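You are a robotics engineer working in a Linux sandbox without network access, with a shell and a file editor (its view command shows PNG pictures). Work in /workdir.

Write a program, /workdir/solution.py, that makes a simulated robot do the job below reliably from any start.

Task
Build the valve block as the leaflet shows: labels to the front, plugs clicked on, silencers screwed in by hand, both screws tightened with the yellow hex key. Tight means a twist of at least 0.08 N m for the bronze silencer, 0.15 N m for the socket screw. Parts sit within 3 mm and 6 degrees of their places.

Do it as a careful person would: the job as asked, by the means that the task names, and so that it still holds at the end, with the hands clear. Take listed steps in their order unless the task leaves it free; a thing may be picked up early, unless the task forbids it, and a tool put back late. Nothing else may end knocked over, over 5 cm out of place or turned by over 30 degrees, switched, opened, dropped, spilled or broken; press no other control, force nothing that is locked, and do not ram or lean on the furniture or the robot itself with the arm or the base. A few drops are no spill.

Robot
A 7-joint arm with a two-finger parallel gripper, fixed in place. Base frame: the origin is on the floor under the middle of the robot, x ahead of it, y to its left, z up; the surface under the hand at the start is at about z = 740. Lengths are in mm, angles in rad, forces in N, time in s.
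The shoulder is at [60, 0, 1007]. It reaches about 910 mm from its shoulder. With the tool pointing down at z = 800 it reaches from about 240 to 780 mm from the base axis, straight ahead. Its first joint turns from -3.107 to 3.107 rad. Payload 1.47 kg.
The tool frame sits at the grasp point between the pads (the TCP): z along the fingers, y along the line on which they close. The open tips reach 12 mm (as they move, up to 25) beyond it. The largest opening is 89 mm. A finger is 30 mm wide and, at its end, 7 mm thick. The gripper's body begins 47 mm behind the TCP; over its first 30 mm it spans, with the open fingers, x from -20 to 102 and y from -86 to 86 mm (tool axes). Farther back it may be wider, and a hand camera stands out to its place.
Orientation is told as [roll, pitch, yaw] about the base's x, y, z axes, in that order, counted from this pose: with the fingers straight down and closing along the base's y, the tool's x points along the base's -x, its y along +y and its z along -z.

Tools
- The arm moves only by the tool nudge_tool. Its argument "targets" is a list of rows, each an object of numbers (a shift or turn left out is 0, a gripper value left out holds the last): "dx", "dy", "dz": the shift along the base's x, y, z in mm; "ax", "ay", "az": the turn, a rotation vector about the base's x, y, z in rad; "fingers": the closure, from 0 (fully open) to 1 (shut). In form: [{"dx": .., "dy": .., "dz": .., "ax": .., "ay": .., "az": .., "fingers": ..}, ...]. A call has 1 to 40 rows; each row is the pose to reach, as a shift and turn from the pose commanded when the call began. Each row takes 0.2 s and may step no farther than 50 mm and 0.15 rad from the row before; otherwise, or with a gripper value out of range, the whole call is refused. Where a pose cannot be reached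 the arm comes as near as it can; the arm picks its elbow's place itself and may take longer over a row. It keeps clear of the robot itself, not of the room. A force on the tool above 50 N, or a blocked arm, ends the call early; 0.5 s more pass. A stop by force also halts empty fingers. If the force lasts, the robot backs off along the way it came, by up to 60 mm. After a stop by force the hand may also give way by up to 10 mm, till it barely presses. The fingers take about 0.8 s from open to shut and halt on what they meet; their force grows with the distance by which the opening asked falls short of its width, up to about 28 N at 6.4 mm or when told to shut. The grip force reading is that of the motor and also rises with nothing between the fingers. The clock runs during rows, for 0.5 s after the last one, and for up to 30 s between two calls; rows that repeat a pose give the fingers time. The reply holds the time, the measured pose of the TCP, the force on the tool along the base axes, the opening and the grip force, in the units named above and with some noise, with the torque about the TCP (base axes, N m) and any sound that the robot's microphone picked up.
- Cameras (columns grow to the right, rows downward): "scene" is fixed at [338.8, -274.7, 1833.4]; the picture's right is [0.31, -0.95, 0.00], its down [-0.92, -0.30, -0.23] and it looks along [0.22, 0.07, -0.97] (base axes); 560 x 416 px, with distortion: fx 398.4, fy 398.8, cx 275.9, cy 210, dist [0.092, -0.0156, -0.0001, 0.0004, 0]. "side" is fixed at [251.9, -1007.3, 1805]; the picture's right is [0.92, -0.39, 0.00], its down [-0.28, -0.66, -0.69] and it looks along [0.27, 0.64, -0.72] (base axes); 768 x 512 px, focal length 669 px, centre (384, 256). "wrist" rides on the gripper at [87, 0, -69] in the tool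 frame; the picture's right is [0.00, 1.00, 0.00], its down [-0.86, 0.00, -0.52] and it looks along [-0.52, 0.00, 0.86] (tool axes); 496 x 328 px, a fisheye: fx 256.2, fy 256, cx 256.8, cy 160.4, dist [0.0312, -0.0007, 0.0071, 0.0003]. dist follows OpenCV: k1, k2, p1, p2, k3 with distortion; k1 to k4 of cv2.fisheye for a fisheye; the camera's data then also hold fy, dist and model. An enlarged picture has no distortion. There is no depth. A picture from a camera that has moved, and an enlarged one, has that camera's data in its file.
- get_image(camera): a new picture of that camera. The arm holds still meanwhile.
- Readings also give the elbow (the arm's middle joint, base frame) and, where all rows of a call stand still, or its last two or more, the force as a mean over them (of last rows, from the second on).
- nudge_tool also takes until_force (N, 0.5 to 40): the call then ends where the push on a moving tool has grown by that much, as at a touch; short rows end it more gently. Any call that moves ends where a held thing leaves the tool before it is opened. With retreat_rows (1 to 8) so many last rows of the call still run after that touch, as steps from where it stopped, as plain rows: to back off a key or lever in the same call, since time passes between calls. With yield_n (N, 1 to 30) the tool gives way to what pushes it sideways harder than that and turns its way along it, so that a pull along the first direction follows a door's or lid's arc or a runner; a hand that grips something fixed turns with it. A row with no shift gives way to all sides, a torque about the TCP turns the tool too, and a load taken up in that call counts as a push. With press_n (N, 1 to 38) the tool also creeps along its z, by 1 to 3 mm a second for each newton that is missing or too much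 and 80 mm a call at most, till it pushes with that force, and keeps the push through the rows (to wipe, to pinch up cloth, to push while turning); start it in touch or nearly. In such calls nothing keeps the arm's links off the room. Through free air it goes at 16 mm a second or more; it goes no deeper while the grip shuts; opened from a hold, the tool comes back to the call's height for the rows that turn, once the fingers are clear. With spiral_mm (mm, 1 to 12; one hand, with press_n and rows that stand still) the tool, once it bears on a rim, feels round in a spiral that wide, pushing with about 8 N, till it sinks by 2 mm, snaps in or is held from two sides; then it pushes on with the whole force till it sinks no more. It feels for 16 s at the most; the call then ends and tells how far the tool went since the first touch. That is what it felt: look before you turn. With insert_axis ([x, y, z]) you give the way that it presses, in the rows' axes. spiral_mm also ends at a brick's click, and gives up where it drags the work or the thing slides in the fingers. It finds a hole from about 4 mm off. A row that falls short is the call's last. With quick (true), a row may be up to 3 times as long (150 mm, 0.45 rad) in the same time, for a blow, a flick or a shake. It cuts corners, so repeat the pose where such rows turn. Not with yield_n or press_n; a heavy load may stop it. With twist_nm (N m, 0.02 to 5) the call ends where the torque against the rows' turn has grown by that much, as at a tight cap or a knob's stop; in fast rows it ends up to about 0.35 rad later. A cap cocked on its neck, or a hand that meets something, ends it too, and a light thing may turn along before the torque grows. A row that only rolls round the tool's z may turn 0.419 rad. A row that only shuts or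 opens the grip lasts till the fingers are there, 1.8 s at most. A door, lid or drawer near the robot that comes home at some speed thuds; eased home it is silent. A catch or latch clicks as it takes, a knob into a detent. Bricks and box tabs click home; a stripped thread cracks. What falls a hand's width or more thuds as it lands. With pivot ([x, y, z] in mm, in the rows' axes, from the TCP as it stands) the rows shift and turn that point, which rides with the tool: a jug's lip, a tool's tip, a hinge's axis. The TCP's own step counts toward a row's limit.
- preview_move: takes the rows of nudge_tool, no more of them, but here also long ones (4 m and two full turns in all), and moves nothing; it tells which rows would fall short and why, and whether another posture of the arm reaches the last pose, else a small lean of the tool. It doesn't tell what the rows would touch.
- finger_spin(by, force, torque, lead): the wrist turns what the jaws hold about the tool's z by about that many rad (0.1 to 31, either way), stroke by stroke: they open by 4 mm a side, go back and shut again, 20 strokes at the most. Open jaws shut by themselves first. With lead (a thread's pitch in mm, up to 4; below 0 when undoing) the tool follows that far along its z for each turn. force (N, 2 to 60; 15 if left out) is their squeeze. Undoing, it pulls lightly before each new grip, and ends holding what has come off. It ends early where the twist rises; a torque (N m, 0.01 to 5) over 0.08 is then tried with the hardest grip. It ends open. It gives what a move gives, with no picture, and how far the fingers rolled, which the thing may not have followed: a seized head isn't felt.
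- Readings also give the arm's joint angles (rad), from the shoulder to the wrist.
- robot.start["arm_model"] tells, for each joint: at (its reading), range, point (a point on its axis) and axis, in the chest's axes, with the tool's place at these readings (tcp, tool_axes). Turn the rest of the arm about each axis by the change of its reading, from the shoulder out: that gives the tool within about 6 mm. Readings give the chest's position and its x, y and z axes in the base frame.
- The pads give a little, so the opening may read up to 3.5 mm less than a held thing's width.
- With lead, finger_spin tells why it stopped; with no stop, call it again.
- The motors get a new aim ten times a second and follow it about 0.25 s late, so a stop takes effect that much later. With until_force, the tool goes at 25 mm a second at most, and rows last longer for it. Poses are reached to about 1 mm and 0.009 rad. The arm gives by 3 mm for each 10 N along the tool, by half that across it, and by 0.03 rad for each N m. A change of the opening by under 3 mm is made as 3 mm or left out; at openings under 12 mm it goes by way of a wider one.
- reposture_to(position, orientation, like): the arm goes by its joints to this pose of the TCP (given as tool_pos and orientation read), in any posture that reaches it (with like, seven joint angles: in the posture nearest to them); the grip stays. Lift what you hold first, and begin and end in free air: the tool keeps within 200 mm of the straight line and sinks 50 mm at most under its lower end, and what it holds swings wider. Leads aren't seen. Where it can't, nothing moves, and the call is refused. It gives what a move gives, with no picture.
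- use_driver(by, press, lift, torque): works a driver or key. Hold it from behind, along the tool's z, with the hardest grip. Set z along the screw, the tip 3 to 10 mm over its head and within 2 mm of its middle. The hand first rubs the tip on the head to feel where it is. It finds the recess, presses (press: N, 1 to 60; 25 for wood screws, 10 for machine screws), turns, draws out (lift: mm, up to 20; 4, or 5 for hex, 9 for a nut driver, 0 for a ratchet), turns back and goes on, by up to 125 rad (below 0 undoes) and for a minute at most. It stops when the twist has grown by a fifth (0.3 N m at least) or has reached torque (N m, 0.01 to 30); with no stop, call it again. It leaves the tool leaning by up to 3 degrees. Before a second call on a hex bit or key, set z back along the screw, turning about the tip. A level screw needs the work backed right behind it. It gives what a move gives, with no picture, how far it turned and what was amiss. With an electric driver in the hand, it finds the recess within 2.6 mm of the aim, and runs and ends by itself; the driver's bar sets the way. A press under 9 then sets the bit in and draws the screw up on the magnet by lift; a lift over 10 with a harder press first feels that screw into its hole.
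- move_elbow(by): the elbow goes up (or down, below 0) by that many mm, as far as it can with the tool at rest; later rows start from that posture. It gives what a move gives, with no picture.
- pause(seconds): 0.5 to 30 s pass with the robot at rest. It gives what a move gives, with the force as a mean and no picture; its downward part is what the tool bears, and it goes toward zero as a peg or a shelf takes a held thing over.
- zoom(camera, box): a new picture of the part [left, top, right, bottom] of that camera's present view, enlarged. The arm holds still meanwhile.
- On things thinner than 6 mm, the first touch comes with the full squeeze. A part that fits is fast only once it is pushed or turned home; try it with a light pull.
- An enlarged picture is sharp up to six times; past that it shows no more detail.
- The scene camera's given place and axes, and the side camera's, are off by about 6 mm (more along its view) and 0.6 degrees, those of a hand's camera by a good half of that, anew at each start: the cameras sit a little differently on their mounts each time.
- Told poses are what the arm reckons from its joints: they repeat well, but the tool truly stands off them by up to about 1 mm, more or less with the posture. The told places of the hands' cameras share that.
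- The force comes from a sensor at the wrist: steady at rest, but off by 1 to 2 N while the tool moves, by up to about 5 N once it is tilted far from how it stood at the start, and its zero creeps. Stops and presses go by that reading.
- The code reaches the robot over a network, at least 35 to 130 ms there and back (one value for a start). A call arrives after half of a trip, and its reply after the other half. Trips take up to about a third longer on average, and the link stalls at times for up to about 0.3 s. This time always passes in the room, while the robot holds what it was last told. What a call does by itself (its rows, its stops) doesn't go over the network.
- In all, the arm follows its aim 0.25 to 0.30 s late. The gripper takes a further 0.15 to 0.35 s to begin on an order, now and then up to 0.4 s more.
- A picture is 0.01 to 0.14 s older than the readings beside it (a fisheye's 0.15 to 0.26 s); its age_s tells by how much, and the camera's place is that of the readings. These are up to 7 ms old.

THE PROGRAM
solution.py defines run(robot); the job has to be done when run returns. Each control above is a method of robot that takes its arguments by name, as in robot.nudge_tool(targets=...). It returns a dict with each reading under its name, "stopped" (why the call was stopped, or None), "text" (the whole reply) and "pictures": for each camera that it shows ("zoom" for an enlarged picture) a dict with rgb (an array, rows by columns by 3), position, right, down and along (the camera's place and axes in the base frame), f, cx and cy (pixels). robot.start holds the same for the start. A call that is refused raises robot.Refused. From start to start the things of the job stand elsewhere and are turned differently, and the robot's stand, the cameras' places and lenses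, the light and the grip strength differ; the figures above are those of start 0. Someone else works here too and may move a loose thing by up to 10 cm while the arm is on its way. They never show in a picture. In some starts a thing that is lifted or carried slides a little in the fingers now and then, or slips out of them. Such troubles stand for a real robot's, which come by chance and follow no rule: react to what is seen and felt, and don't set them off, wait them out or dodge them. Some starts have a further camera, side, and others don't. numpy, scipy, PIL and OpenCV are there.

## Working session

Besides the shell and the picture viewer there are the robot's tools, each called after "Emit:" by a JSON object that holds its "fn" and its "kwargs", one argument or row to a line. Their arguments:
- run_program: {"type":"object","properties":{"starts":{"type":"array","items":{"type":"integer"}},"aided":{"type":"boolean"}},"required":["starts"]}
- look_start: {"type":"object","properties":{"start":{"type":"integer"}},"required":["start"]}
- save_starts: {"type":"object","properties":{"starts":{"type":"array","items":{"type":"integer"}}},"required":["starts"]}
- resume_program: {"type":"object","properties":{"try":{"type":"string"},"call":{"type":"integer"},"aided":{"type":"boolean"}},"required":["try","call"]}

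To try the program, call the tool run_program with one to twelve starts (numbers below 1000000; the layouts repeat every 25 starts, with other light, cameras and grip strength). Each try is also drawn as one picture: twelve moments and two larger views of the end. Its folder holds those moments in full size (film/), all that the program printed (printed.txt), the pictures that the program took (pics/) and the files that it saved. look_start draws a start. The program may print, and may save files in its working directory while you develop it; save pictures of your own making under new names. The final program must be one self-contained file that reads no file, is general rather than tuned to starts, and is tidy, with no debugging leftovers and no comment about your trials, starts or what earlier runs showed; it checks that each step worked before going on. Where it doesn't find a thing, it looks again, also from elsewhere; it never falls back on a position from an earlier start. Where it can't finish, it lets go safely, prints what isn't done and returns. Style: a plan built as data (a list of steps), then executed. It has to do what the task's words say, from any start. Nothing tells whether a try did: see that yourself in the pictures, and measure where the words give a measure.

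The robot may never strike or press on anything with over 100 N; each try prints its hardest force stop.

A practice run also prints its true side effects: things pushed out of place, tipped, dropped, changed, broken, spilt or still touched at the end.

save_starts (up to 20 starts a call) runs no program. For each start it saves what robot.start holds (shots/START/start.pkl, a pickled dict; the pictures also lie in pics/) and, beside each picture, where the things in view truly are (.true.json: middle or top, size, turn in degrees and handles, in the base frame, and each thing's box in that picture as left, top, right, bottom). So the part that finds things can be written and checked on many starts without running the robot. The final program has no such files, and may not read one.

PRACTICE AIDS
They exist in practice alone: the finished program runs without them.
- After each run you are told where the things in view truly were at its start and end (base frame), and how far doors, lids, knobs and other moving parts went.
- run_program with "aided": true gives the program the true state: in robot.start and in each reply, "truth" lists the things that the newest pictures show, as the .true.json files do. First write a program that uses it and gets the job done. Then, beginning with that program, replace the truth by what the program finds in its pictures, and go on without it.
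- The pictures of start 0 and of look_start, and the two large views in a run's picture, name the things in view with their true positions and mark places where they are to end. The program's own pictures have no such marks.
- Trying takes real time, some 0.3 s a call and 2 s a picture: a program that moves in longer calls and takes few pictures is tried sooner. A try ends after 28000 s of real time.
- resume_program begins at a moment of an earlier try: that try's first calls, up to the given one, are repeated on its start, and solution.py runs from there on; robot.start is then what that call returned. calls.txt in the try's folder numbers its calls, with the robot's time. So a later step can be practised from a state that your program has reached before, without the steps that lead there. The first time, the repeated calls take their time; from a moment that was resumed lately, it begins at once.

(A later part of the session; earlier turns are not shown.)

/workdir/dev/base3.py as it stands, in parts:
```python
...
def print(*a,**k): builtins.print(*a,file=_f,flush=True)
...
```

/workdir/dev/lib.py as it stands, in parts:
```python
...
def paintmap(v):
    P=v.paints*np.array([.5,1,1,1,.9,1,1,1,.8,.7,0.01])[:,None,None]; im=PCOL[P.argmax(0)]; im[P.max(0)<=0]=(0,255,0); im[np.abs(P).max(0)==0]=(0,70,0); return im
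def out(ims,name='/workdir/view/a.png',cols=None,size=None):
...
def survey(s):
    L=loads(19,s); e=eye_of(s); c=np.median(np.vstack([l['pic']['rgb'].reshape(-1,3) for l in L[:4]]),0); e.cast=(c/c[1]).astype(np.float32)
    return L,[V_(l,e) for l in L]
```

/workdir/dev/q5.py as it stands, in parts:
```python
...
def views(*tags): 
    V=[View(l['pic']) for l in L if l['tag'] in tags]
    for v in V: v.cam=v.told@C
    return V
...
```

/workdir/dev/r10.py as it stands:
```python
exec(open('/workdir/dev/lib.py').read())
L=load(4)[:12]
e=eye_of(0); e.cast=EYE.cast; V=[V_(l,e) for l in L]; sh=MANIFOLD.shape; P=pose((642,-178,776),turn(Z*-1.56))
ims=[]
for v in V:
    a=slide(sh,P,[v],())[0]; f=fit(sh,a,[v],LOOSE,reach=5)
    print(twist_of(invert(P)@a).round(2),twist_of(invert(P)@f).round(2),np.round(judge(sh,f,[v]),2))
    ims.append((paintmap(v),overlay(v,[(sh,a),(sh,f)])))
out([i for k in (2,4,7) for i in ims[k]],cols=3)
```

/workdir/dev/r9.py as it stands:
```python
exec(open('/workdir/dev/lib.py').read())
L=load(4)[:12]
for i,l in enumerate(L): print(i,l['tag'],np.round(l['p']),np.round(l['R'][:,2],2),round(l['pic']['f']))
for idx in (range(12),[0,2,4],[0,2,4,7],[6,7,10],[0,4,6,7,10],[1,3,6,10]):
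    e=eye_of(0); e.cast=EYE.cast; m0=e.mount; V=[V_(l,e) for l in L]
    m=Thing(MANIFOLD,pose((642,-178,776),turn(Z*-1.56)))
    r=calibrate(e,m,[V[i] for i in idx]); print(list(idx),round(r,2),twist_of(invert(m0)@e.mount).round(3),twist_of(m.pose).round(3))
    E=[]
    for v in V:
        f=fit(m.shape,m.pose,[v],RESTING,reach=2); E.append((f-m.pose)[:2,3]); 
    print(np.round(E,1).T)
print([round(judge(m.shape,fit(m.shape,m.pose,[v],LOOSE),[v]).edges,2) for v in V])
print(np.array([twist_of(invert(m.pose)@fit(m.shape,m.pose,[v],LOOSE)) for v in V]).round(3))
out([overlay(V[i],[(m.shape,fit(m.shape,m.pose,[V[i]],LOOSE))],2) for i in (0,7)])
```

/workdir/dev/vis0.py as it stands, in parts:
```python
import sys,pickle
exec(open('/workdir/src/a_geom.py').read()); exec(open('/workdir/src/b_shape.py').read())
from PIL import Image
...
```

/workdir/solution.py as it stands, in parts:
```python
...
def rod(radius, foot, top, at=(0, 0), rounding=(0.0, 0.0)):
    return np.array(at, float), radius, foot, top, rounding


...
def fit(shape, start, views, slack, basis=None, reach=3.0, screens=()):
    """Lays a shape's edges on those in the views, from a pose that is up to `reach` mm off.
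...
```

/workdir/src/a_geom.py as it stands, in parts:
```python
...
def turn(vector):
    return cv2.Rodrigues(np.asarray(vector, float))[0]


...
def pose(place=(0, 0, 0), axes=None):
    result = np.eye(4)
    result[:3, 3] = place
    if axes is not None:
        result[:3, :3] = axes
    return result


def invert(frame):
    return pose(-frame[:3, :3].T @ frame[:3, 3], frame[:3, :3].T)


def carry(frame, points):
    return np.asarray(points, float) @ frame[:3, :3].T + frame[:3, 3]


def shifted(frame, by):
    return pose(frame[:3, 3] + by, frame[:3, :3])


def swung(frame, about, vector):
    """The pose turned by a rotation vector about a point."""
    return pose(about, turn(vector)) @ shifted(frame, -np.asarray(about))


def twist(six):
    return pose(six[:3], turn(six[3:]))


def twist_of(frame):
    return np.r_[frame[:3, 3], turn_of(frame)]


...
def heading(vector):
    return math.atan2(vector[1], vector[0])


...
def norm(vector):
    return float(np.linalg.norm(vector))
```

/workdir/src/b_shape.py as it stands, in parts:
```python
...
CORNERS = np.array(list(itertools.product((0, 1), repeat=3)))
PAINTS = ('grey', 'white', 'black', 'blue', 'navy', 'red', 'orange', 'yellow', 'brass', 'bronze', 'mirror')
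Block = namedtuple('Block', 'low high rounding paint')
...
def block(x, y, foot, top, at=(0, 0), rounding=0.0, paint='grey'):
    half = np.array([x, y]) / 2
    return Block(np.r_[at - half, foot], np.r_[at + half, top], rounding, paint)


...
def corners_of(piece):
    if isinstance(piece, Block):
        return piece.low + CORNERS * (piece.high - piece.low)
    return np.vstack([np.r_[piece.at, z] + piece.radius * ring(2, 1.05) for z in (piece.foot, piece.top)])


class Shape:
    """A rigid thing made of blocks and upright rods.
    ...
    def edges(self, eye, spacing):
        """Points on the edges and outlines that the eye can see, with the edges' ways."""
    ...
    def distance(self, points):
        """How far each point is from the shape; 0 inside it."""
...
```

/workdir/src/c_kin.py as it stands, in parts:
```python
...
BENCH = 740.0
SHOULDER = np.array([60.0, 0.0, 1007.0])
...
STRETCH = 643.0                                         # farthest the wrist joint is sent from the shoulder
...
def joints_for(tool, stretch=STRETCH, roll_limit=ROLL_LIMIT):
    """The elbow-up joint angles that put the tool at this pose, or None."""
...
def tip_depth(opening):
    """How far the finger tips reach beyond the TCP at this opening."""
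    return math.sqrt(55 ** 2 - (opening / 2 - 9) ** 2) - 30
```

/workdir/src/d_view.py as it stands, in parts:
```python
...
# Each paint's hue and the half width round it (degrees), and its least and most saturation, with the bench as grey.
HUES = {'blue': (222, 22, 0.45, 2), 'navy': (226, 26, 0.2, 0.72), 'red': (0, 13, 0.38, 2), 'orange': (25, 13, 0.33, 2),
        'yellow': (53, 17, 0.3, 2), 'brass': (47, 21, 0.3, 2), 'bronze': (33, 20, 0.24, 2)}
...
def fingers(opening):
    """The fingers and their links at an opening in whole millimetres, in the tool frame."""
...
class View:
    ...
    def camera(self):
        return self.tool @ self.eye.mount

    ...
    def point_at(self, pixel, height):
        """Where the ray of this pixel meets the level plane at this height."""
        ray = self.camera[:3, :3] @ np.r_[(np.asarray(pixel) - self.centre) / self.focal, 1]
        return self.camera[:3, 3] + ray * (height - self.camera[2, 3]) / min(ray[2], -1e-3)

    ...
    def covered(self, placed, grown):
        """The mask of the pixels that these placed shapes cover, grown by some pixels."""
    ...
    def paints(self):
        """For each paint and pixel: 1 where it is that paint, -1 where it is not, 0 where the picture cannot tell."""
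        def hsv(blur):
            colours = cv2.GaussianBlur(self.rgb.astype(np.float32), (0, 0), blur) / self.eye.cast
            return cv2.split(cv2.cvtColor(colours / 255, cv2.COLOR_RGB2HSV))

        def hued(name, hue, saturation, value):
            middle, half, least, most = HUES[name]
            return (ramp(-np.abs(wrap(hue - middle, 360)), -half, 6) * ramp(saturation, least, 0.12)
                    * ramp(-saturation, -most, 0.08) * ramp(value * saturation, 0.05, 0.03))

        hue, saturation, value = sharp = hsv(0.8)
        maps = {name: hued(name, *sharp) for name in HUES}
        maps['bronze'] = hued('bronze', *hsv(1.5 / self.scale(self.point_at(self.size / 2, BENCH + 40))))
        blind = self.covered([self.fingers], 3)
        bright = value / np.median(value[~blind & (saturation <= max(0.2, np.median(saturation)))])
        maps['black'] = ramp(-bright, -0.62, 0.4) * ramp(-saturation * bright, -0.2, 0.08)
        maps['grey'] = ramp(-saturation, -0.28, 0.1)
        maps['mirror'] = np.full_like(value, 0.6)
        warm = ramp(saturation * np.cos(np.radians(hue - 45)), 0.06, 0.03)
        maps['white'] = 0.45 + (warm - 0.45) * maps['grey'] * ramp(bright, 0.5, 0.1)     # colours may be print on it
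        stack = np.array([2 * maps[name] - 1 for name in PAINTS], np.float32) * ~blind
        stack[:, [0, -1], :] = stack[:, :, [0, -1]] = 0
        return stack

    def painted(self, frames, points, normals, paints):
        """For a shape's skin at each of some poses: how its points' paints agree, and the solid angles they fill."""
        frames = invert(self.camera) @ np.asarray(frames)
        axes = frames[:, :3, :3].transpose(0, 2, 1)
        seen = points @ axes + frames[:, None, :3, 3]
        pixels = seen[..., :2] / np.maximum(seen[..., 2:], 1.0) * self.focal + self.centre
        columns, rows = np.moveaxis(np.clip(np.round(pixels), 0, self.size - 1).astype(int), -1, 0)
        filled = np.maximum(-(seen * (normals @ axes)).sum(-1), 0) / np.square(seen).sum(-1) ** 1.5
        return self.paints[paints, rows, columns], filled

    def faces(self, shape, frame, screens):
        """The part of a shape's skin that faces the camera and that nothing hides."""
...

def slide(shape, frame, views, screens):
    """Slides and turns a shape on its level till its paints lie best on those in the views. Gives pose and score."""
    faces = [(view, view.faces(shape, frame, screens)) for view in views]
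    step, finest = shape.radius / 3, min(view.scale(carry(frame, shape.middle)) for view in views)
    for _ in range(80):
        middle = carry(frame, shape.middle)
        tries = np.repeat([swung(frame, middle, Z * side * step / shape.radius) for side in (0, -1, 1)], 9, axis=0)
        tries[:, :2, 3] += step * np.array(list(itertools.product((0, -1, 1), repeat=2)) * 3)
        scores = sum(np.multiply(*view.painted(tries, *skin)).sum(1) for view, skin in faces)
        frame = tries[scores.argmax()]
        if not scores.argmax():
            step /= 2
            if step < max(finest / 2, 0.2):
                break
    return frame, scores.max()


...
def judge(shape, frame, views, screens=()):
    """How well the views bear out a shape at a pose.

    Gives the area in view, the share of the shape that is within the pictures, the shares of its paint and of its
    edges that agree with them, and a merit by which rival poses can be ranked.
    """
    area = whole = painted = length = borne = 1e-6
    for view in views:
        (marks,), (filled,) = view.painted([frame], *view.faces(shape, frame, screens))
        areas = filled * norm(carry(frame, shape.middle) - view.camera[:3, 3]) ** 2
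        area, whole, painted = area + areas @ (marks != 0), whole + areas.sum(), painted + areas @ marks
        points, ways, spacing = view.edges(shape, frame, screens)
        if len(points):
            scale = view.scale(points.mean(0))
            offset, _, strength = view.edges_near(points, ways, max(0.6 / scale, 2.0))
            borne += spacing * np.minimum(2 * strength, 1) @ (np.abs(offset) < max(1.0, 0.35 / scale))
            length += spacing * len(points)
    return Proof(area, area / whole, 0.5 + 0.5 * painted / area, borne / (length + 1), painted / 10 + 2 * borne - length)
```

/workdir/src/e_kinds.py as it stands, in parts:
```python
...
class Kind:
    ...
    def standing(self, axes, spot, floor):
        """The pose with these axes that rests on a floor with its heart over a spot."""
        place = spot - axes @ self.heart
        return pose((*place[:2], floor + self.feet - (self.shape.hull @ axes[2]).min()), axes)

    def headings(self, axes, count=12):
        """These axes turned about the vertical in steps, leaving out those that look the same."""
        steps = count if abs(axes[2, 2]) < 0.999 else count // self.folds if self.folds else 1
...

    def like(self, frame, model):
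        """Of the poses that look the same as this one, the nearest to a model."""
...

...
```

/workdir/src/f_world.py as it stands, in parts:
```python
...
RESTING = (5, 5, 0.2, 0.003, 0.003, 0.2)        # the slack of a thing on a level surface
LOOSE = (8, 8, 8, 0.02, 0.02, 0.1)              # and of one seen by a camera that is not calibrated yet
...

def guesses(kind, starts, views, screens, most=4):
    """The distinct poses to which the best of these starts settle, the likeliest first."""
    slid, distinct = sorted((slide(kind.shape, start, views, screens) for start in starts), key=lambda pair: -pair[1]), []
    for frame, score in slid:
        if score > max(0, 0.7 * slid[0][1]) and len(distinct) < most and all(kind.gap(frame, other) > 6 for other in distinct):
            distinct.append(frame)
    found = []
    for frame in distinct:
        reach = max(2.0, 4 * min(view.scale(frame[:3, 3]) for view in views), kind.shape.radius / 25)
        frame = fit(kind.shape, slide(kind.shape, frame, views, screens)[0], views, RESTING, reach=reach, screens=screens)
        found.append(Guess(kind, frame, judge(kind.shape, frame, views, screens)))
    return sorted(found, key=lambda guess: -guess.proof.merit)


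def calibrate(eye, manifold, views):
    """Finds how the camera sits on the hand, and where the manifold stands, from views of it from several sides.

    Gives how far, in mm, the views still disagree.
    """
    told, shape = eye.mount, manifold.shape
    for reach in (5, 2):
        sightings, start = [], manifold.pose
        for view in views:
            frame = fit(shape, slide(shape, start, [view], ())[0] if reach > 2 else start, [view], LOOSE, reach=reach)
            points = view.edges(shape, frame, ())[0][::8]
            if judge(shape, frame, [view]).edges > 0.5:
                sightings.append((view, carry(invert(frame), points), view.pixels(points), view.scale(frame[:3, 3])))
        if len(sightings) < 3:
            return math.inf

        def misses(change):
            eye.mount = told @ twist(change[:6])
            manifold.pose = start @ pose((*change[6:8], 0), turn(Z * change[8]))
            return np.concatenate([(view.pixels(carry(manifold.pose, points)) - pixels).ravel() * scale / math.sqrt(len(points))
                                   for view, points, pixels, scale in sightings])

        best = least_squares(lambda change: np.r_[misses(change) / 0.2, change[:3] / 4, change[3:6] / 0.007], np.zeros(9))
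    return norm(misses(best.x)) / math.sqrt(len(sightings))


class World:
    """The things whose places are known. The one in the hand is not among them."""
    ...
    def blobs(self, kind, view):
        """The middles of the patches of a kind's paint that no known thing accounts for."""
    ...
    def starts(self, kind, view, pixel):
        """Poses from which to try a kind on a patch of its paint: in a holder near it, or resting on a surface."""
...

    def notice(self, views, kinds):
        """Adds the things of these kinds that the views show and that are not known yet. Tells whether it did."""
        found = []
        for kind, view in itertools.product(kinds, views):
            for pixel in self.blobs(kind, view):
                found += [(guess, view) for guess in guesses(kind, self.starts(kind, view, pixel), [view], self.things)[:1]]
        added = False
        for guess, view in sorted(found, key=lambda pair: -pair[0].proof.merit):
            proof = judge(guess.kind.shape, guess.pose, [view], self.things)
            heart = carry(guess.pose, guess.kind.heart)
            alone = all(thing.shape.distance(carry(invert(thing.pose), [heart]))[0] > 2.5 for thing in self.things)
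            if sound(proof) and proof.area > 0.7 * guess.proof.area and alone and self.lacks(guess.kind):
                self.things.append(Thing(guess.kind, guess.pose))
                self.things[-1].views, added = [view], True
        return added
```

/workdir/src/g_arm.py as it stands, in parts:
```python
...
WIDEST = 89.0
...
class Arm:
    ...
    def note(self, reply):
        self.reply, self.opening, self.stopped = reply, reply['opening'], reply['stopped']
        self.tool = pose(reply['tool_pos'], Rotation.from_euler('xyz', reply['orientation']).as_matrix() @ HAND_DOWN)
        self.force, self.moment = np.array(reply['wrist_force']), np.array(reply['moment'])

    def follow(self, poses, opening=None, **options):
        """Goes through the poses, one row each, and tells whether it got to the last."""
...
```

View /workdir/view/a.png

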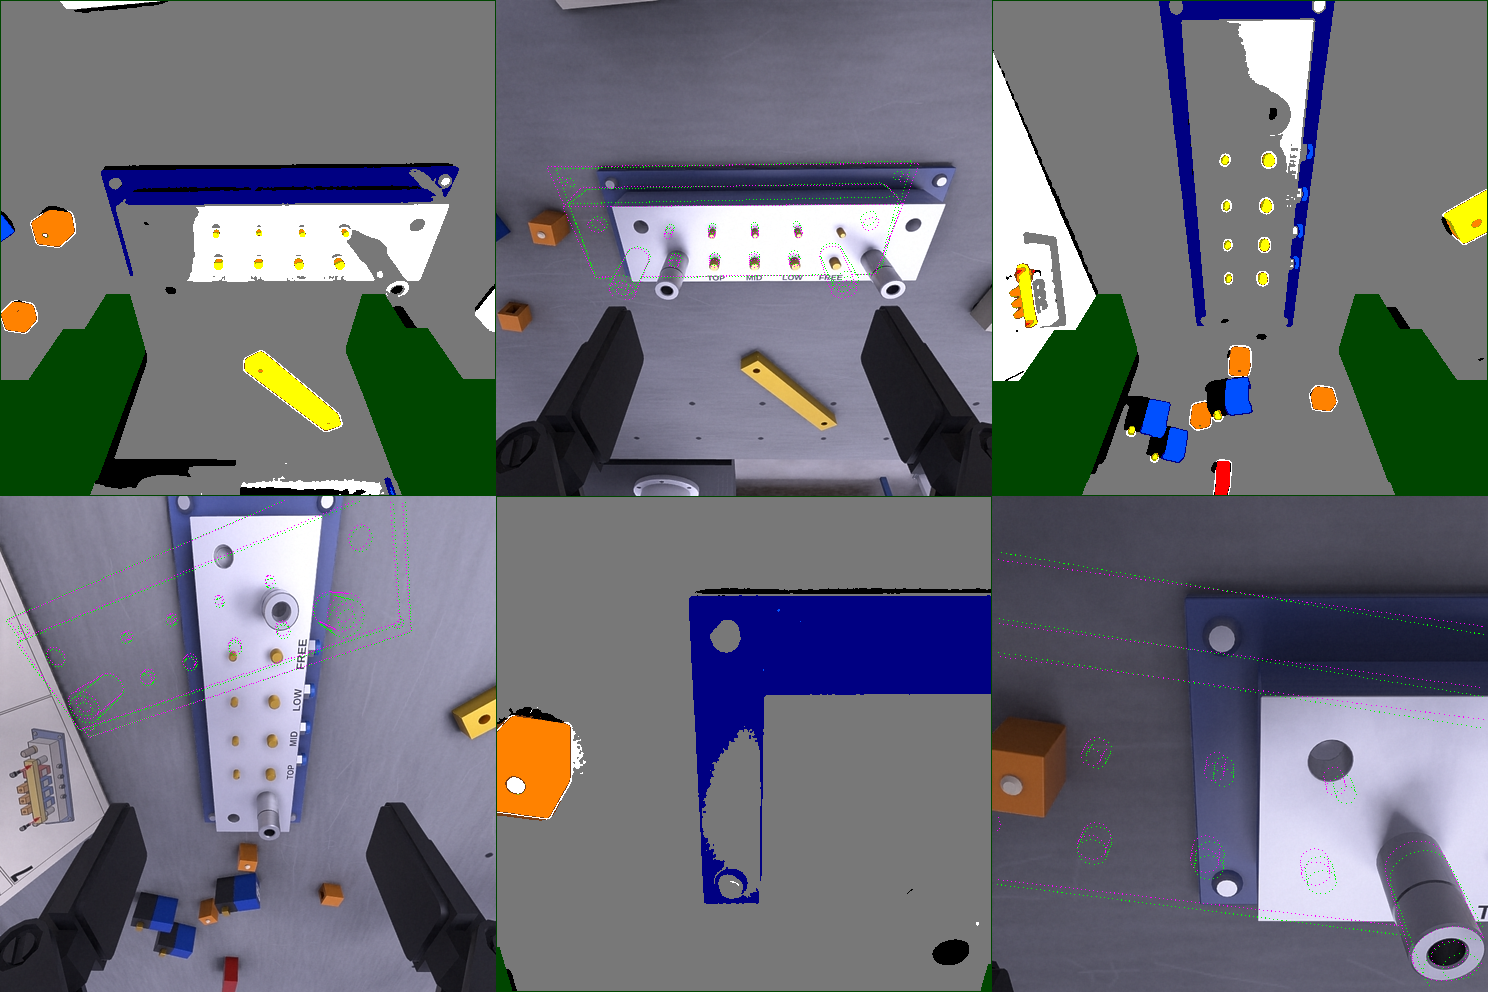

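```bash
cd /workdir; cat > dev/sub.py <<'E'
def sub(f,a,b):
    s=open('/workdir/src/'+f).read(); assert s.count(a)==1,(s.count(a),a); open('/workdir/src/'+f,'w').write(s.replace(a,b))
def cut(f,a,b,new):
    s=open('/workdir/src/'+f).read(); i=s.index(a); j=s.index(b,i) if b else len(s); open('/workdir/src/'+f,'w').write(s[:i]+new+s[j:])
E
python - <<'E'
exec(open('/workdir/dev/sub.py').read())
sub('b_shape.py',"PAINTS = ('grey', 'white', 'black', 'blue', 'navy', 'red', 'orange', 'yellow', 'brass', 'bronze', 'mirror')","PAINTS = ('mirror', 'grey', 'white', 'black', 'blue', 'navy', 'red', 'orange', 'yellow', 'brass', 'bronze')")
sub('d_view.py',"np.full_like(value, 0.6)","np.ones_like(value)")
sub('d_view.py',"'navy': (226, 26, 0.2, 0.72)","'navy': (226, 26, 0.14, 0.75)")
sub('d_view.py','''        """For a shape's skin at each of some poses: how its points' paints agree, and the solid angles they fill."""''','''        """For a shape's skin at each of some poses: how its points' paints agree, the solid angles that they fill,
        and a score. A paint that the bare bench shows too earns nothing."""''')
sub('d_view.py',"        return self.paints[paints, rows, columns], filled\n","""        marks = self.paints[paints, rows, columns]
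        return marks, filled, (np.minimum(marks, paints > PAINTS.index('grey')) * filled).sum(1)
""")
sub('d_view.py',"sum(np.multiply(*view.painted(tries, *skin)).sum(1) for view, skin in faces)","sum(view.painted(tries, *skin)[2] for view, skin in faces)")
sub('d_view.py',"def slide(shape, frame, views, screens):","def slide(shape, frame, views, screens, step):")
sub('d_view.py',"    step, finest = shape.radius / 3, min(","    finest = min(")
cut('d_view.py',"    area = whole = painted = length = borne = 1e-6","        points, ways, spacing = view.edges",'''    area = whole = agreed = earned = length = borne = 1e-6
    for view in views:
        (marks,), (filled,), (score,) = view.painted([frame], *view.faces(shape, frame, screens))
        square = norm(carry(frame, shape.middle) - view.camera[:3, 3]) ** 2
        area, whole = area + square * filled @ (marks != 0), whole + square * filled.sum()
        agreed, earned = agreed + square * filled @ marks, earned + square * score
''')
sub('d_view.py',"0.5 + 0.5 * painted / area, borne / (length + 1), painted / 10 + 2 * borne - length","0.5 + 0.5 * agreed / area, borne / (length + 1), earned / 10 + 2 * borne - length")
sub('f_world.py',"slid, distinct = sorted((slide(kind.shape, start, views, screens) for start in starts), key=lambda pair: -pair[1]), []","step, distinct = kind.shape.radius / 3, []\n    slid = sorted((slide(kind.shape, start, views, screens, step) for start in starts), key=lambda pair: -pair[1])")
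sub('f_world.py',"slide(kind.shape, frame, views, screens)[0]","slide(kind.shape, frame, views, screens, step)[0]")
sub('f_world.py',"slide(shape, start, [view], ())[0]","slide(shape, start, [view], (), 4)[0]")
E
sed -i 's/^PCOL=.*/PCOL=np.array([(0,0,0),(120,120,120),(255,255,255),(0,0,0),(0,80,255),(0,0,130),(255,0,0),(255,130,0),(255,255,0),(160,160,0),(120,60,20)],np.uint8)/; s/np.array(\[.5,1,1,1,.9,1,1,1,.8,.7,0.01\])/np.array([.01,.5,1,1,1,.9,1,1,1,.8,.7])/' dev/lib.py
sed -i 's/slide(sh,P,\[v\],())/slide(sh,P,[v],(),4)/' dev/r10.py; python dev/r10.py; python dev/r9.py | tail -n +13 | cut -c1-200
```

```text
[ 3.53  2.96  0.    0.    0.   -0.  ] [ 0.82  2.65  3.88  0.01  0.01 -0.  ] [20085.72     1.       1.       0.94  3261.32]
[5.51 0.44 0.   0.   0.   0.01] [ 4.7   2.58  3.97  0.01 -0.   -0.  ] [19836.24     0.98     0.99     0.96  3381.41]
[ 7.97 -3.09  0.    0.    0.   -0.  ] [ 7.31 -1.02  3.68 -0.01 -0.01 -0.  ] [19125.74     1.       1.       0.96  3451.51]
[ 5.43 -6.56  0.    0.    0.   -0.01] [ 6.55 -4.68  4.16 -0.01 -0.   -0.  ] [19278.02     1.       0.99     0.96  3460.24]
[ 3.92 -7.54  0.    0.    0.   -0.02] [ 3.71 -6.76  4.14 -0.01 -0.01 -0.01] [18450.16     0.95     1.       0.95  2823.19]
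[-0.6  -9.49  0.    0.    0.    0.  ] [-0.69 -6.62  3.57 -0.01  0.   -0.  ] [18869.52     1.       0.98     0.96  3454.26]
[  0.11 -13.     0.     0.     0.    -0.04] [ 3.38 -6.28  7.83  0.01 -0.03 -0.01] [4355.23    0.31    1.      0.68  322.86]
[5.02 1.45 0.   0.   0.   0.01] [ 7.09 -0.68  5.08 -0.   -0.01 -0.  ] [10077.88     0.49     0.99     0.89  1263.9 ]
[ 8.47 -3.09  0.    0.    0.   -0.04] [ 7.35 -1.04  4.75  0.01 -0.01 -0.01] [9855.44    0.6     1.      0.96 1459.84]
[ 6.46 -3.82  0.    0.    0.    0.  ] [ 6.95 -1.59  4.74  0.01 -0.   -0.01] [11332.27     0.62     1.       0.96  1707.08]
[ 2.01  0.98  0.    0.    0.   -0.01] [ 1.12  1.61  4.03  0.01  0.   -0.01] [6329.05    0.43    1.      0.95 1149.22]
[1.53 2.48 0.   0.   0.   0.  ] [-0.13  2.79  3.46  0.    0.   -0.  ] [10872.27     0.62     1.       0.94  1435.64]
[0, 1, 2, 3, 4, 5, 6, 7, 8, 9, 10, 11] 0.55 [-4.026 -1.35   4.08  -0.003 -0.005  0.004] [ 639.673 -180.115  776.       0.       0.      -1.571]
[[-0.2  0.2 -0.1  0.1  0.6  0.2  0.5 -0.3 -0.3 -0.3 -0.3  0.3]
 [-0.1  0.  -0.1  0.2 -0.2  0.1  0.  -0.2 -0.5 -0.2 -0.2  1.2]]
[0, 2, 4] 0.29 [-3.616 -1.529  3.958 -0.004 -0.005 -0.002] [ 639.837 -180.364  776.       0.       0.      -1.565]
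[[ 0.1  0.3 -0.1 -0.2  0.2 -0.1  0.7  0.3 -0.3 -0.8 -0.6  0.5]
 [ 0.1  0.  -0.2  0.2  0.1  0.6  0.1 -0.3 -0.5 -0.2  0.1  1.5]]
[0, 2, 4, 7] 0.31 [-3.843 -1.322  3.909 -0.003 -0.004 -0.001] [ 639.842 -180.413  776.       0.       0.      -1.566]
[[ 0.   0.3 -0.2 -0.2  0.2 -0.1  0.7  0.1 -0.3 -0.8 -0.6  0.4]
 [ 0.2  0.1 -0.1  0.3  0.1  0.6  0.2 -0.2 -0.4 -0.1  0.1  1.4]]
[6, 7, 10] 0.18 [-3.287 -1.14   3.52  -0.001 -0.009  0.001] [ 639.564 -180.329  776.      -0.      -0.      -1.572]
[[-0.2  0.5  0.4  0.5  0.8  0.1  0.6  0.1  0.1  0.  -0.1  0.5]
 [ 0.4  0.5  0.2  0.2 -0.3  0.  -0.  -0.2 -0.4 -0.1  0.2  1.6]]
[0, 4, 6, 7, 10] 0.27 [-3.455 -1.783  4.016 -0.005 -0.006  0.001] [ 639.776 -180.368  776.       0.       0.      -1.569]
[[ 0.1  0.3 -0.2 -0.2  0.2 -0.1  0.3  0.  -0.2 -0.5 -0.2  0.6]
 [ 0.1 -0.  -0.2  0.2  0.1  0.6  0.1 -0.4 -0.7 -0.3  0.2  1.5]]
[1, 3, 6, 10] 0.14 [-3.169 -1.414  4.038 -0.002 -0.008  0.003] [ 639.787 -180.111  776.       0.       0.      -1.571]
[[-0.3  0.2 -0.1  0.   0.4 -0.1 -0.  -0.4 -0.3 -0.3  0.   0.4]
 [ 0.   0.  -0.2  0.1 -0.3  0.1 -0.1 -0.5 -0.8 -0.5 -0.1  1.3]]
[np.float32(0.94), np.float32(0.96), np.float32(0.96), np.float32(0.96), np.float32(0.95), np.float32(0.96), np.float32(0.91), np.float32(0.9), np.float32(0.96), np.float32(0.96), np.float32(0.95), np
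[[ 0.004 -0.295  0.007  0.002  0.003  0.001]
 [-0.047  0.164  0.036  0.002 -0.001  0.002]
 [ 0.16  -0.234 -0.315 -0.008 -0.001  0.001]
 [-0.022  0.048  0.128 -0.004  0.001 -0.001]
 [ 0.328  0.41   0.196 -0.001 -0.003 -0.004]
 [-0.131 -0.01  -0.284 -0.005  0.001  0.001]
 [ 0.062 -0.034  0.221 -0.002 -0.002  0.   ]
 [ 0.47  -0.496  0.451 -0.003 -0.01   0.001]
 [ 0.848 -0.107  0.61   0.009 -0.003 -0.002]
 [ 0.445  0.043  1.147  0.01   0.003 -0.004]
 [ 0.235 -0.005 -0.185  0.002  0.001 -0.002]
 [-1.039  0.461 -0.51  -0.002  0.001  0.001]]
```

```bash
cd /workdir
python - <<'E'
exec(open('/workdir/dev/sub.py').read())
sub('f_world.py',"def guesses(kind, starts, views, screens, most=4):","def guesses(kind, starts, views, screens, slack=RESTING, most=4):")
sub('f_world.py',"views, RESTING, reach=reach, screens=screens)","views, slack, reach=reach, screens=screens)")
sub('f_world.py',"def notice(self, views, kinds):","def notice(self, views, kinds, slack=RESTING):")
sub('f_world.py',"[view], self.things)[:1]]","[view], self.things, slack)[:1]]")
E
cat > dev/r11.py <<'E'
exec(open('/workdir/dev/lib.py').read())
for s in range(12):
    L,V=survey(s); W=World(); R=[]
    for i in (2,3,4,5,8):
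        v=V[i]
        for px in W.blobs(MANIFOLD,v):
            G=guesses(MANIFOLD,W.starts(MANIFOLD,v,px),[v],[],LOOSE)
            R.append((i,[(round(math.degrees(heading(g.pose[:,0]))),round(g.proof.shown,1),round(float(g.proof.edges),2),round(g.proof.merit)) for g in G[:2]]))
    W.notice([V[i] for i in (2,3,4,5,8)],[MANIFOLD],LOOSE)
    print(s,twist_of(W.things[0].pose).round(2) if W.things else None,sorted(R,key=lambda r:-r[1][0][3] if r[1] else 0)[:2])
E
python dev/r11.py
```

```text
0 [ 633.36 -181.41  779.16   -0.01    0.     -1.56] [(3, [(-90, np.float64(1.0), 0.96, 4390), (90, np.float64(1.0), 0.81, 3153)]), (2, [(90, np.float64(1.0), 0.83, 3161)])]
1 [636.33 -84.75 778.21  -0.01  -0.    -1.57] [(3, [(-90, np.float64(1.0), 0.95, 4376), (90, np.float64(1.0), 0.8, 3164)]), (4, [(-90, np.float64(0.8), 0.96, 2838), (90, np.float64(0.8), 0.66, 1172)])]
2 [644.84  12.68 775.09   0.01  -0.02  -1.58] [(3, [(-91, np.float64(1.0), 0.85, 3498), (89, np.float64(1.0), 0.68, 2117)]), (4, [(-91, np.float64(1.0), 0.87, 3320), (89, np.float64(1.0), 0.66, 1606)])]
3 [ 640.65 -127.56  773.29    0.01   -0.01   -1.57] [(3, [(-90, np.float64(1.0), 0.91, 4119), (90, np.float64(1.0), 0.78, 2991)]), (2, [(-90, np.float64(0.9), 0.86, 3005), (-90, np.float64(0.9), 0.83, 2834)])]
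4 [638.53 -75.04 774.7    0.01  -0.    -1.57] [(3, [(-90, np.float64(1.0), 0.92, 4191), (90, np.float64(1.0), 0.79, 3061)]), (4, [(-90, np.float64(0.8), 0.91, 2764), (-90, np.float64(0.7), 0.67, 1000)])]
5 [ 641.57 -173.21  771.01   -0.      0.     -1.57] [(3, [(-90, np.float64(1.0), 0.95, 4321)]), (2, [(-90, np.float64(1.0), 0.94, 4093), (90, np.float64(1.0), 0.83, 3160)])]
6 [ 640.77 -131.46  776.4     0.01    0.     -1.57] [(3, [(-90, np.float64(1.0), 0.9, 3947), (90, np.float64(1.0), 0.79, 3037)]), (2, [(-90, np.float64(0.9), 0.87, 2903), (-90, np.float64(0.9), 0.87, 2853)])]
7 [643.17  14.35 779.4    0.01  -0.01  -1.57] [(3, [(-90, np.float64(1.0), 0.93, 4084), (90, np.float64(1.0), 0.8, 2968)]), (4, [(-90, np.float64(1.0), 0.94, 3795), (90, np.float64(1.0), 0.75, 2441)])]
8 [641.04 -82.54 774.75   0.    -0.01  -1.56] [(3, [(-89, np.float64(1.0), 0.95, 4437), (91, np.float64(1.0), 0.82, 3283)]), (2, [(-90, np.float64(0.8), 0.94, 3029), (-90, np.float64(0.8), 0.94, 3028)])]
9 [638.73 -29.6  774.     0.01  -0.    -1.57] [(3, [(-90, np.float64(1.0), 0.94, 4274), (90, np.float64(1.0), 0.81, 3225)]), (4, [(-90, np.float64(1.0), 0.96, 3816), (90, np.float64(1.0), 0.78, 2563)])]
10 [ 643.17 -134.01  781.34    0.01   -0.01   -1.58] [(3, [(-91, np.float64(1.0), 0.92, 4117), (89, np.float64(1.0), 0.81, 3141)]), (2, [(-91, np.float64(1.0), 0.79, 2528), (89, np.float64(1.0), 0.74, 2132)])]
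11 [639.01 -82.19 773.79  -0.    -0.01  -1.57] [(3, [(-90, np.float64(1.0), 0.94, 4347), (90, np.float64(1.0), 0.81, 3215)]), (2, [(-90, np.float64(0.8), 0.91, 2847), (-90, np.float64(0.8), 0.91, 2847)])]
```

```bash
cd /workdir; cat > src/f_world.py <<'E'
# ---------------------------------------------------------------- finding things

RESTING = (5, 5, 0.2, 0.003, 0.003, 0.2)        # the slack of a thing on a level surface
LOOSE = (8, 8, 8, 0.02, 0.02, 0.1)              # and of one seen by a camera that is not calibrated yet
CLOSE = 0.45                                    # mm per pixel at which a view shows a thing's details
Guess = namedtuple('Guess', 'kind pose proof')


class Thing:
    def __init__(self, kind, frame):
        self.kind, self.shape, self.pose = kind, kind.shape, frame
        self.fixed = kind is MANIFOLD       # it is not expected to move
        self.views = []                     # the close ones that showed it where it is now

    @property
    def middle(self):
        return carry(self.pose, self.shape.middle)


def sound(proof):
    return proof.shown > 0.45 and proof.paint > 0.62 and proof.edges > 0.45 and proof.paint + proof.edges > 1.3


def guesses(kind, starts, views, screens, slack=RESTING, most=4):
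    """The distinct poses to which the best of these starts settle, the likeliest first."""
    shape, step, distinct = kind.shape, kind.shape.radius / 3, []
    slid = sorted((slide(shape, start, views, screens, step) for start in starts), key=lambda pair: -pair[1])
    for frame, score in slid:
        if score > max(0, 0.7 * slid[0][1]) and len(distinct) < most and all(kind.gap(frame, other) > 6 for other in distinct):
            distinct.append(frame)
    distinct += [swung(frame, carry(frame, shape.middle), Z * HALF) for frame in distinct[:1]]
    found = []
    for frame in distinct:
        scale = min(view.scale(frame[:3, 3]) for view in views)
        frame = fit(shape, slide(shape, frame, views, screens, step)[0], views, slack,
                    reach=max(2.0, 4 * scale, shape.radius / 25), screens=screens)
        proof = judge(shape, frame, views, screens)
        toppled = (1 - frame[2, 2]) ** 2 * 20 * scale       # a coarse picture needs more to show an unusual pose
        found.append(Guess(kind, frame, proof._replace(merit=proof.merit - toppled)))
    return sorted(found, key=lambda guess: -guess.proof.merit)


def calibrate(eye, manifold, views):
    """Finds how the camera sits on the hand, and where the manifold stands, from views of it from several sides.

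    Gives how far, in mm, the views still disagree.
    """
    told, shape = eye.mount, manifold.shape
    manifold.pose = MANIFOLD.standing(turn(Z * heading(manifold.pose[:, 0])), manifold.middle, BENCH)
    for reach in (5, 2):
        sightings, start = [], manifold.pose
        for view in views:
            frame = fit(shape, slide(shape, start, [view], (), 4)[0] if reach > 2 else start, [view], LOOSE, reach=reach)
            points = view.edges(shape, frame, ())[0][::8]
            trace('calib', reach, judge(shape, frame, [view]).edges)  # dev
            if judge(shape, frame, [view]).edges > 0.7:
                sightings.append((view, carry(invert(frame), points), view.pixels(points), view.scale(frame[:3, 3])))
        if len(sightings) < 3:
            return math.inf

        def misses(change):
            eye.mount = told @ twist(change[:6])
            manifold.pose = start @ pose((*change[6:8], 0), turn(Z * change[8]))
            return np.concatenate([(view.pixels(carry(manifold.pose, points)) - pixels).ravel() * scale / len(points) ** 0.5
                                   for view, points, pixels, scale in sightings])

        best = least_squares(lambda change: np.r_[misses(change) / 0.2, change[:3] / 4, change[3:6] / 0.007], np.zeros(9))
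    return norm(misses(best.x)) / math.sqrt(len(sightings))


class World:
    """The things whose places are known, and the one in the hand, which is not among them."""

    def __init__(self):
        self.things, self.held = [], None

    def of(self, kind):
        return [thing for thing in self.things if thing.kind is kind]

    def besides(self, *things):
        return [thing for thing in self.things if thing not in things]

    def lacks(self, kind):
        return len(self.of(kind)) + bool(self.held and self.held.kind is kind) < kind.count

    def berths(self, kind):
        """The poses at which holders take a thing of this kind."""
        if kind is KEY:
            return [stand.pose @ pose(Z * -44) for stand in self.of(STAND)]
        return [tray.pose @ pose(X * slot) for tray in self.of(TRAY) for slot in SLOTS if not kind.folds]

    def berthed(self, kind, frame):
        return any(norm((frame - berth)[:3, 3]) < 8 for berth in self.berths(kind))

    def blobs(self, kind, view):
        """The middles of the patches of a kind's paint that no known thing accounts for."""
        known = [thing for thing in self.things if thing.kind.paint == kind.paint or thing.kind not in (MANIFOLD, TRAY, STAND)]
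        mask = (view.paints[PAINTS.index(kind.paint)] > 0.3) & ~view.covered(known, 3)
        _, _, stats, middles = cv2.connectedComponentsWithStats(mask.astype(np.uint8))
        smallest = np.prod(np.sort(np.ptp(corners_of(kind.shape.pieces[0]), axis=0))[1:]) / 4
        spots = [view.point_at(middle, BENCH + 20) for middle in middles]
        return [middle for middle, spot, area in zip(middles[1:], spots[1:], stats[1:, cv2.CC_STAT_AREA])
                if area * view.scale(spot) ** 2 > smallest and norm(spot - SHOULDER) < 1300]

    def starts(self, kind, view, pixel):
        """Poses from which to try a kind on a patch of its paint: in a holder near it, or else lying on the bench."""
        hearts = [(berth, carry(berth, kind.heart)) for berth in self.berths(kind)]
        berths = [berth for berth, heart in hearts if norm(view.pixels(heart) - pixel) * view.scale(heart) < 20]
        if berths:
            return [pose(berth[:3, 3], axes) for berth in berths for axes in kind.headings(np.eye(3))]
        return [kind.standing(axes, view.point_at(pixel, carry(kind.standing(axes, Z, BENCH), kind.heart)[2]), BENCH)
                for rest in kind.rests for axes in kind.headings(rest)]

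    def notice(self, views, kinds, slack=RESTING):
        """Adds the things of these kinds that the views show and that are not known yet."""
        found = []
        for kind, view in itertools.product(filter(self.lacks, kinds), views):
            for pixel in self.blobs(kind, view):
                best = guesses(kind, self.starts(kind, view, pixel), [view], self.things, slack)[:1]
                found += [(guess, view) for guess in best if sound(guess.proof)]
        for guess, view in sorted(found, key=lambda pair: (not self.berthed(*pair[0][:2]), -pair[0].proof.merit)):
            proof = judge(guess.kind.shape, guess.pose, [view], self.things)
            heart = carry(guess.pose, guess.kind.heart)
            alone = all(thing.shape.distance(carry(invert(thing.pose), [heart]))[0] > 3 for thing in self.things)
            if sound(proof) and proof.area > 0.7 * guess.proof.area and alone and self.lacks(guess.kind):
                self.things.append(Thing(guess.kind, guess.pose))
                trace('noticed', guess.kind.name, guess.pose, proof)  # dev

    def review(self, views):
        """Forgets the loose things that the views show to be gone, and adds those that they show anew."""
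        for view, thing in itertools.product(views, list(self.things)):
            if not thing.fixed and thing in self.things:
                proof = judge(thing.shape, thing.pose, [view], self.besides(thing))
                if proof.shown > 0.7 and proof.area > thing.shape.radius ** 2 / 2 and proof.paint < 0.55:
                    self.things.remove(thing)
                    trace('gone', thing.kind.name, thing.pose, proof)  # dev
        for kinds in ((LEAFLET,), (TRAY, STAND), (BAR, KEY, VALVE, BLANK, PLUG, SILENCER), (VALVE, PLUG, SILENCER), (SCREW,)):
            self.notice(views, kinds)

    def examine(self, thing, view):
        """Settles a loose thing's pose from a close view.

        Gives the lead of that pose over the best other one, or None if the thing is not there.
        """
        kind, screens = thing.kind, self.besides(thing)
        starts = [thing.pose, *self.starts(kind, view, view.pixels(carry(thing.pose, kind.heart)))]
        found = [guess for guess in guesses(kind, starts, [view], screens, most=8) if sound(guess.proof)]
        if not found:
            return None
        if norm(carry(found[0].pose, kind.shape.middle) - thing.middle) > 5:
            thing.views = []

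        def merit(guess):
            refits = [(fit(kind.shape, guess.pose, [old], RESTING, reach=2, screens=screens), old) for old in thing.views]
            return guess.proof.merit + sum(judge(kind.shape, frame, [old], screens).merit for frame, old in refits)

        (best, frame), *others = sorted(((merit(guess), guess.pose) for guess in found), key=lambda pair: -pair[0])
        trace('examined', kind.name, frame, found[0].proof, [(round(best - m), round(kind.gap(frame, f))) for m, f in others])  # dev
        thing.pose, thing.views = kind.like(frame, thing.pose), thing.views[-2:] + [view]
        return min((best - rival for rival, other in others if kind.gap(frame, other) > 8), default=math.inf)


E
cat > src/h_plan.py <<'E'
# ---------------------------------------------------------------- room to move, and grips

# The hand behind its fingers, with some room to spare: palm, body, wrist, camera and the camera's bracket.
HAND = Shape(block(52, 116, -80, -42), block(88, 124, -175, -72), rod(52, -290, -170),
             block(56, 56, -80, -42, (82, 0)), block(110, 60, -150, -72, (74, 0)))
HOVER = 55.0            # how far over a grip the hand stops to look
STEEPEST = 1.25         # the most that the hand is tilted at the bench

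# A way to hold a kind: the axis that the fingers close along, the width there, the point to centre the pads on,
# and how far the finger tips should and must reach past that point. The first is the one that it is mounted with.
Hold = namedtuple('Hold', 'axis width heart reach least')
HOLDS = {
    VALVE: (Hold(Y, 51.6, (0, 0, 19), 9, -2), Hold(X, 21.7, (0, 0, 19), 9, -2)),
    BLANK: (Hold(Y, 51.6, (0, 0, 19), 9, -2), Hold(X, 21.7, (0, 0, 19), 9, -2)),
    PLUG: (Hold(Y, 19.9, (0, 0, 14), 8, 0), Hold(X, 17.8, (0, 0, 14), 8, 0)),
    BAR: (Hold(Y, 26, (44, 0, 8), 5, 1), Hold(Y, 26, (0, 0, 8), 5, -1), Hold(Z, 14, (0, 0, 7), 8, -1)),
    SILENCER: (Hold(X, 17.8, (0, 0, 22), 7, 3),),
    SCREW: (Hold(X, 12.9, (0, 0, 5), 4, 2.4),),
    KEY: (Hold(X, 76, (0, 0, 97), 9, 3), Hold(Y, 15.9, (0, 0, 97), 9, 3)),
}
# `pose` is the thing's, `grip` the tool's in the thing's frame, and `goal` where to set it down for a new grip.
Pick = namedtuple('Pick', 'pose hold grip opening goal')


class Trouble(Exception):
    """A move did not go as planned; the step may be tried again."""


def tilt_of(frame):
    """How far a tool is from pointing straight down."""
    return math.acos(np.clip(-frame[2, 2], -1, 1))


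def opened(width, by=8.0):
    return min(width + by, WIDEST)


class Room:
    """The bench, and points on the things that are in the way."""

    def __init__(self, things):
        clouds = [carry(thing.pose, thing.shape.cloud) for thing in things]
        self.points = np.vstack([np.zeros((0, 3)), *clouds])
        self.shyness = np.concatenate([[], *(np.full(len(cloud), 10.0 * (thing.kind is LEAFLET))
                                             for thing, cloud in zip(things, clouds))])

    def around(self, shape, frame, far=30.0):
        """How far a placed shape is from the nearest thing, or `far` if that is less."""
        corners = carry(frame, shape.hull)
        near = ((self.points > corners.min(0) - far - 10) & (self.points < corners.max(0) + far + 10)).all(1)
        return (shape.distance(carry(invert(frame), self.points[near])) - self.shyness[near]).min(initial=far)

    def for_hand(self, tool, opening):
        """The room that the hand has at this pose; negative if the arm cannot put it there."""
        over_bench = carry(tool, HAND.hull)[:, 2].min() - BENCH
        if over_bench < 0 or joints_for(tool) is None:
            return -1.0
        return min(over_bench + 3, self.around(HAND, tool) * 1.5, self.around(fingers(round(opening)), tool))

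    def takes(self, tool, opening, rise=HOVER, least=2.0):
        """Whether the hand can come straight down to this pose."""
        return self.for_hand(tool, opening) >= least and joints_for(shifted(tool, Z * rise)) is not None


def variants(kind, frame):
    """The poses of a kind that look the same as this one."""
    count = kind.folds or 24
    return [frame @ pose(axes=turn(Z * 2 * math.pi * step / count)) for step in range(count)]


def floor_of(kind, axes):
    """The plane, in a thing's frame, that the fingers must stay above when it is set down with these axes."""
    return (Z, 1.3) if axes[2, 2] > 0.99 else (axes[2], (kind.shape.hull @ axes[2]).min() + 2)


def grip_with(hold, axes, floors):
    """The tool's pose in a thing's frame that puts most of the pads on it and keeps the tips off the floors, or None."""
    across, along = axes[:, 0], axes[:, 2]

    def reach(aside):
        return min(hold.reach, *((up @ (hold.heart + aside * across) - 15 * abs(up @ across) - height) / max(-up @ along, 0.02)
                                 for up, height in floors))

    aside = max(np.arange(-12, 13, 2), key=lambda aside: reach(aside) - 0.25 * abs(aside))
    if reach(aside) < hold.least or any(up @ along > 0.05 for up, _ in floors):
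        return None
    return pose(hold.heart + aside * across + (reach(aside) - tip_depth(hold.width)) * along, axes)


def approaches(thing):
    """The ways in which the hand can meet a thing as it lies: its pose, the hold, and the tool's axes in its frame."""
    kind = thing.kind
    for frame, hold, side in itertools.product(variants(kind, thing.pose)[::1 if kind.folds else 2], HOLDS[kind], (1, -1)):
        if abs(frame[2, :3] @ hold.axis) < 0.08 and (side > 0 or kind.folds):
            for angle in np.radians(np.arange(0, 360, 5)):
                along = turn(hold.axis * angle) @ (X if hold.axis[2] else -Z)
                axes = np.c_[np.cross(side * hold.axis, along), side * hold.axis, along]
                if tilt_of(frame[:3, :3] @ axes) <= STEEPEST:
                    yield frame, hold, axes


def picks(thing, rests, room, joints):
    """The picks that there is room for and after which the thing can be put into one of these rests, the best first."""
    kind, found = thing.kind, []
    for (frame, hold, axes), rest in itertools.product(approaches(thing), rests):
        grip = grip_with(hold, axes, [floor_of(kind, frame[:3, :3]), floor_of(kind, rest)])
        posture = None if grip is None or abs(rest[2] @ hold.axis) > 0.05 else joints_for(frame @ grip)
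        if posture is not None:
            cost = (tilt_of(frame @ grip) + 1.05 * tilt_of(rest @ axes) + 0.03 * np.abs(posture - joints).sum()
                    + 0.5 * HOLDS[kind].index(hold) - 0.02 * (carry(invert(grip), hold.heart)[2] < 20) - 3 * rest[2, 2])
            found.append((cost, frame, hold, grip, rest))
    for least, spare in ((5, 14), (2, 14), (1.5, 7)):
        for _, frame, hold, grip, rest in sorted(found, key=lambda option: option[0]):
            if room.takes(frame @ grip, opened(hold.width, spare), least=least):
                yield Pick(frame, hold, grip, opened(hold.width, spare), None), rest


def free_spots(room, kind, near):
    """Places within easy reach where the bench has room for a thing of this kind, the nearest first."""
    spots = [np.array([x, y, BENCH]) for x in range(420, 701, 40) for y in range(-440, 441, 40)]
    spots = sorted((spot for spot in spots if norm(spot[:2] - SHOULDER[:2]) < 640), key=lambda spot: norm(spot - near))
    free = (spot for spot in spots if np.linalg.norm(room.points[:, :2] - spot[:2], axis=1).min() > kind.shape.radius + 30)
    return list(itertools.islice(free, 12))


def put_down(kind, hold, grip, rest, room, spots, joints):
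    """Where on these spots the hand can set down what it holds, in this rest, the easiest first at each spot."""
    if carry(kind.standing(rest, Z, BENCH) @ grip, HAND.hull)[:, 2].min() < BENCH + 2:
        return
    for spot in spots:
        frames = [kind.standing(turn(Z * step * math.pi / 8) @ rest, spot, BENCH) for step in range(16)]
        postures = [(frame, joints_for(frame @ grip, STRETCH - 10)) for frame in frames]
        for frame, _ in sorted((pair for pair in postures if pair[1] is not None), key=lambda pair: norm(pair[1] - joints)):
            if room.takes(frame @ grip, opened(hold.width), least=4):
                yield frame


def plan_pick(world, thing, serves, joints):
    """A pick whose grip `serves` the work to come; or else one that brings the thing to where there is such a pick."""
    kind, room = thing.kind, Room(world.besides(thing))

    def direct(thing):
        return next((pick for pick, _ in picks(thing, [np.eye(3)], room, joints) if serves(pick.hold, pick.grip)), None)

    found = direct(thing)
    if found:
        return found
    better = [rest for rest in kind.rests if rest[2, 2] > min(thing.pose[2, 2] + 0.5, 0.9) and (kind.folds or rest[2, 2] < 0.9)]
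    spots = free_spots(room, kind, thing.middle)
    for pick, rest in itertools.islice(picks(thing, better, room, joints), 60):
        goals = put_down(kind, pick.hold, pick.grip, rest, room, spots, joints_for(pick.pose @ pick.grip))
        for goal in itertools.islice(goals, 8):
            if rest[2, 2] < 0.9 or direct(Thing(kind, goal)):
                return pick._replace(goal=goal)
    return None


def sector(room, tool, about, opening):
    """The widest range of angles, up to a little over half a turn, through which the tool can swing about an upright.

    Gives the highest and the lowest angle.
    """
    step, runs, before = math.pi / 24, [[]], None
    for angle in step * np.arange(-24, 60):
        swing = swung(tool, about, Z * angle)
        joints = joints_for(swing) if room.takes(swing, opening, 15) else None
        if joints is None or before is not None and np.abs(joints - before).max() > 0.6:
            runs.append([])
        runs[-1] += [] if joints is None else [angle]
        before = joints
    widest = max(runs, key=len)[:48] or [0.0]
    spare = max(0, len(widest) - 27) // 2
    return widest[-1 - spare], widest[spare]


E
python - <<'E'
exec(open('/workdir/dev/sub.py').read())
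sub('g_arm.py',"        self.force, self.moment = np.array(reply['wrist_force']), np.array(reply['moment'])\n","        self.force, self.moment = np.array(reply['wrist_force']), np.array(reply['moment'])\n        self.joints = np.array(reply['joint angles'])\n")
E
grep -h "heard\|stopped" runs/012*/log.txt | head -5 | cut -c1-700; grep -h -o "'[^']*by force[^']*'" runs/01*/log.txt | head -3
```

```text
spiral t 21.0 p [640.2, -130.8, 808.3] o [0.0, -0.011, -1.566] F [-0.4, -0.5, 1.0] M [-0.02, -0.07, -0.01] op 52.0 ff 27.2 q [-0.215, 0.597, -0.005, 1.686, -0.009, 0.857, -1.791] stop stopped in row 2: it sank and bears again, or is held from two sides; the commanded pose is now the measured one
      ['mean force: [-0.73, -0.14, 6.02]', "joints allow a turn about the tool's z of: [5.411, -1.745]", 'the tool went since the first touch: [-2.5, 0.2, -8.0]', 'stopped in row 2: it sank and bears again, or is held from two sides; the commanded pose is now the measured one']
spiral t 29.6 p [639.1, -131.0, 808.3] o [0.0, -0.004, -1.569] F [-0.8, 0.4, 1.5] M [-0.01, -0.05, 0.01] op 52.0 ff 27.7 q [-0.223, 0.595, 0.002, 1.688, -0.007, 0.857, -1.789] stop stopped in row 2: it sank and bears again, or is held from two sides; the commanded pose is now the measured one
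      ['mean force: [-0.36, 0.08, 5.77]', "joints allow a turn about the tool's z of: [5.411, -1.745]", 'the tool went since the first touch: [-1.8, -2.7, -7.9]', 'stopped in row 2: it sank and bears again, or is held from two sides; the commanded pose is now the measured one']
spiral t 69.6 p [640.5, -131.0, 807.3] o [-0.012, -0.004, -1.574] F [-0.9, 0.2, 0.4] M [-0.01, -0.01, 0.02] op 52.0 ff 28.0 q [-0.244, 0.609, 0.03, 1.665, -0.03, 0.88, -1.77] stop stopped in row 2: it sank and bears again, or is held from two sides; the commanded pose is now the measured one
```

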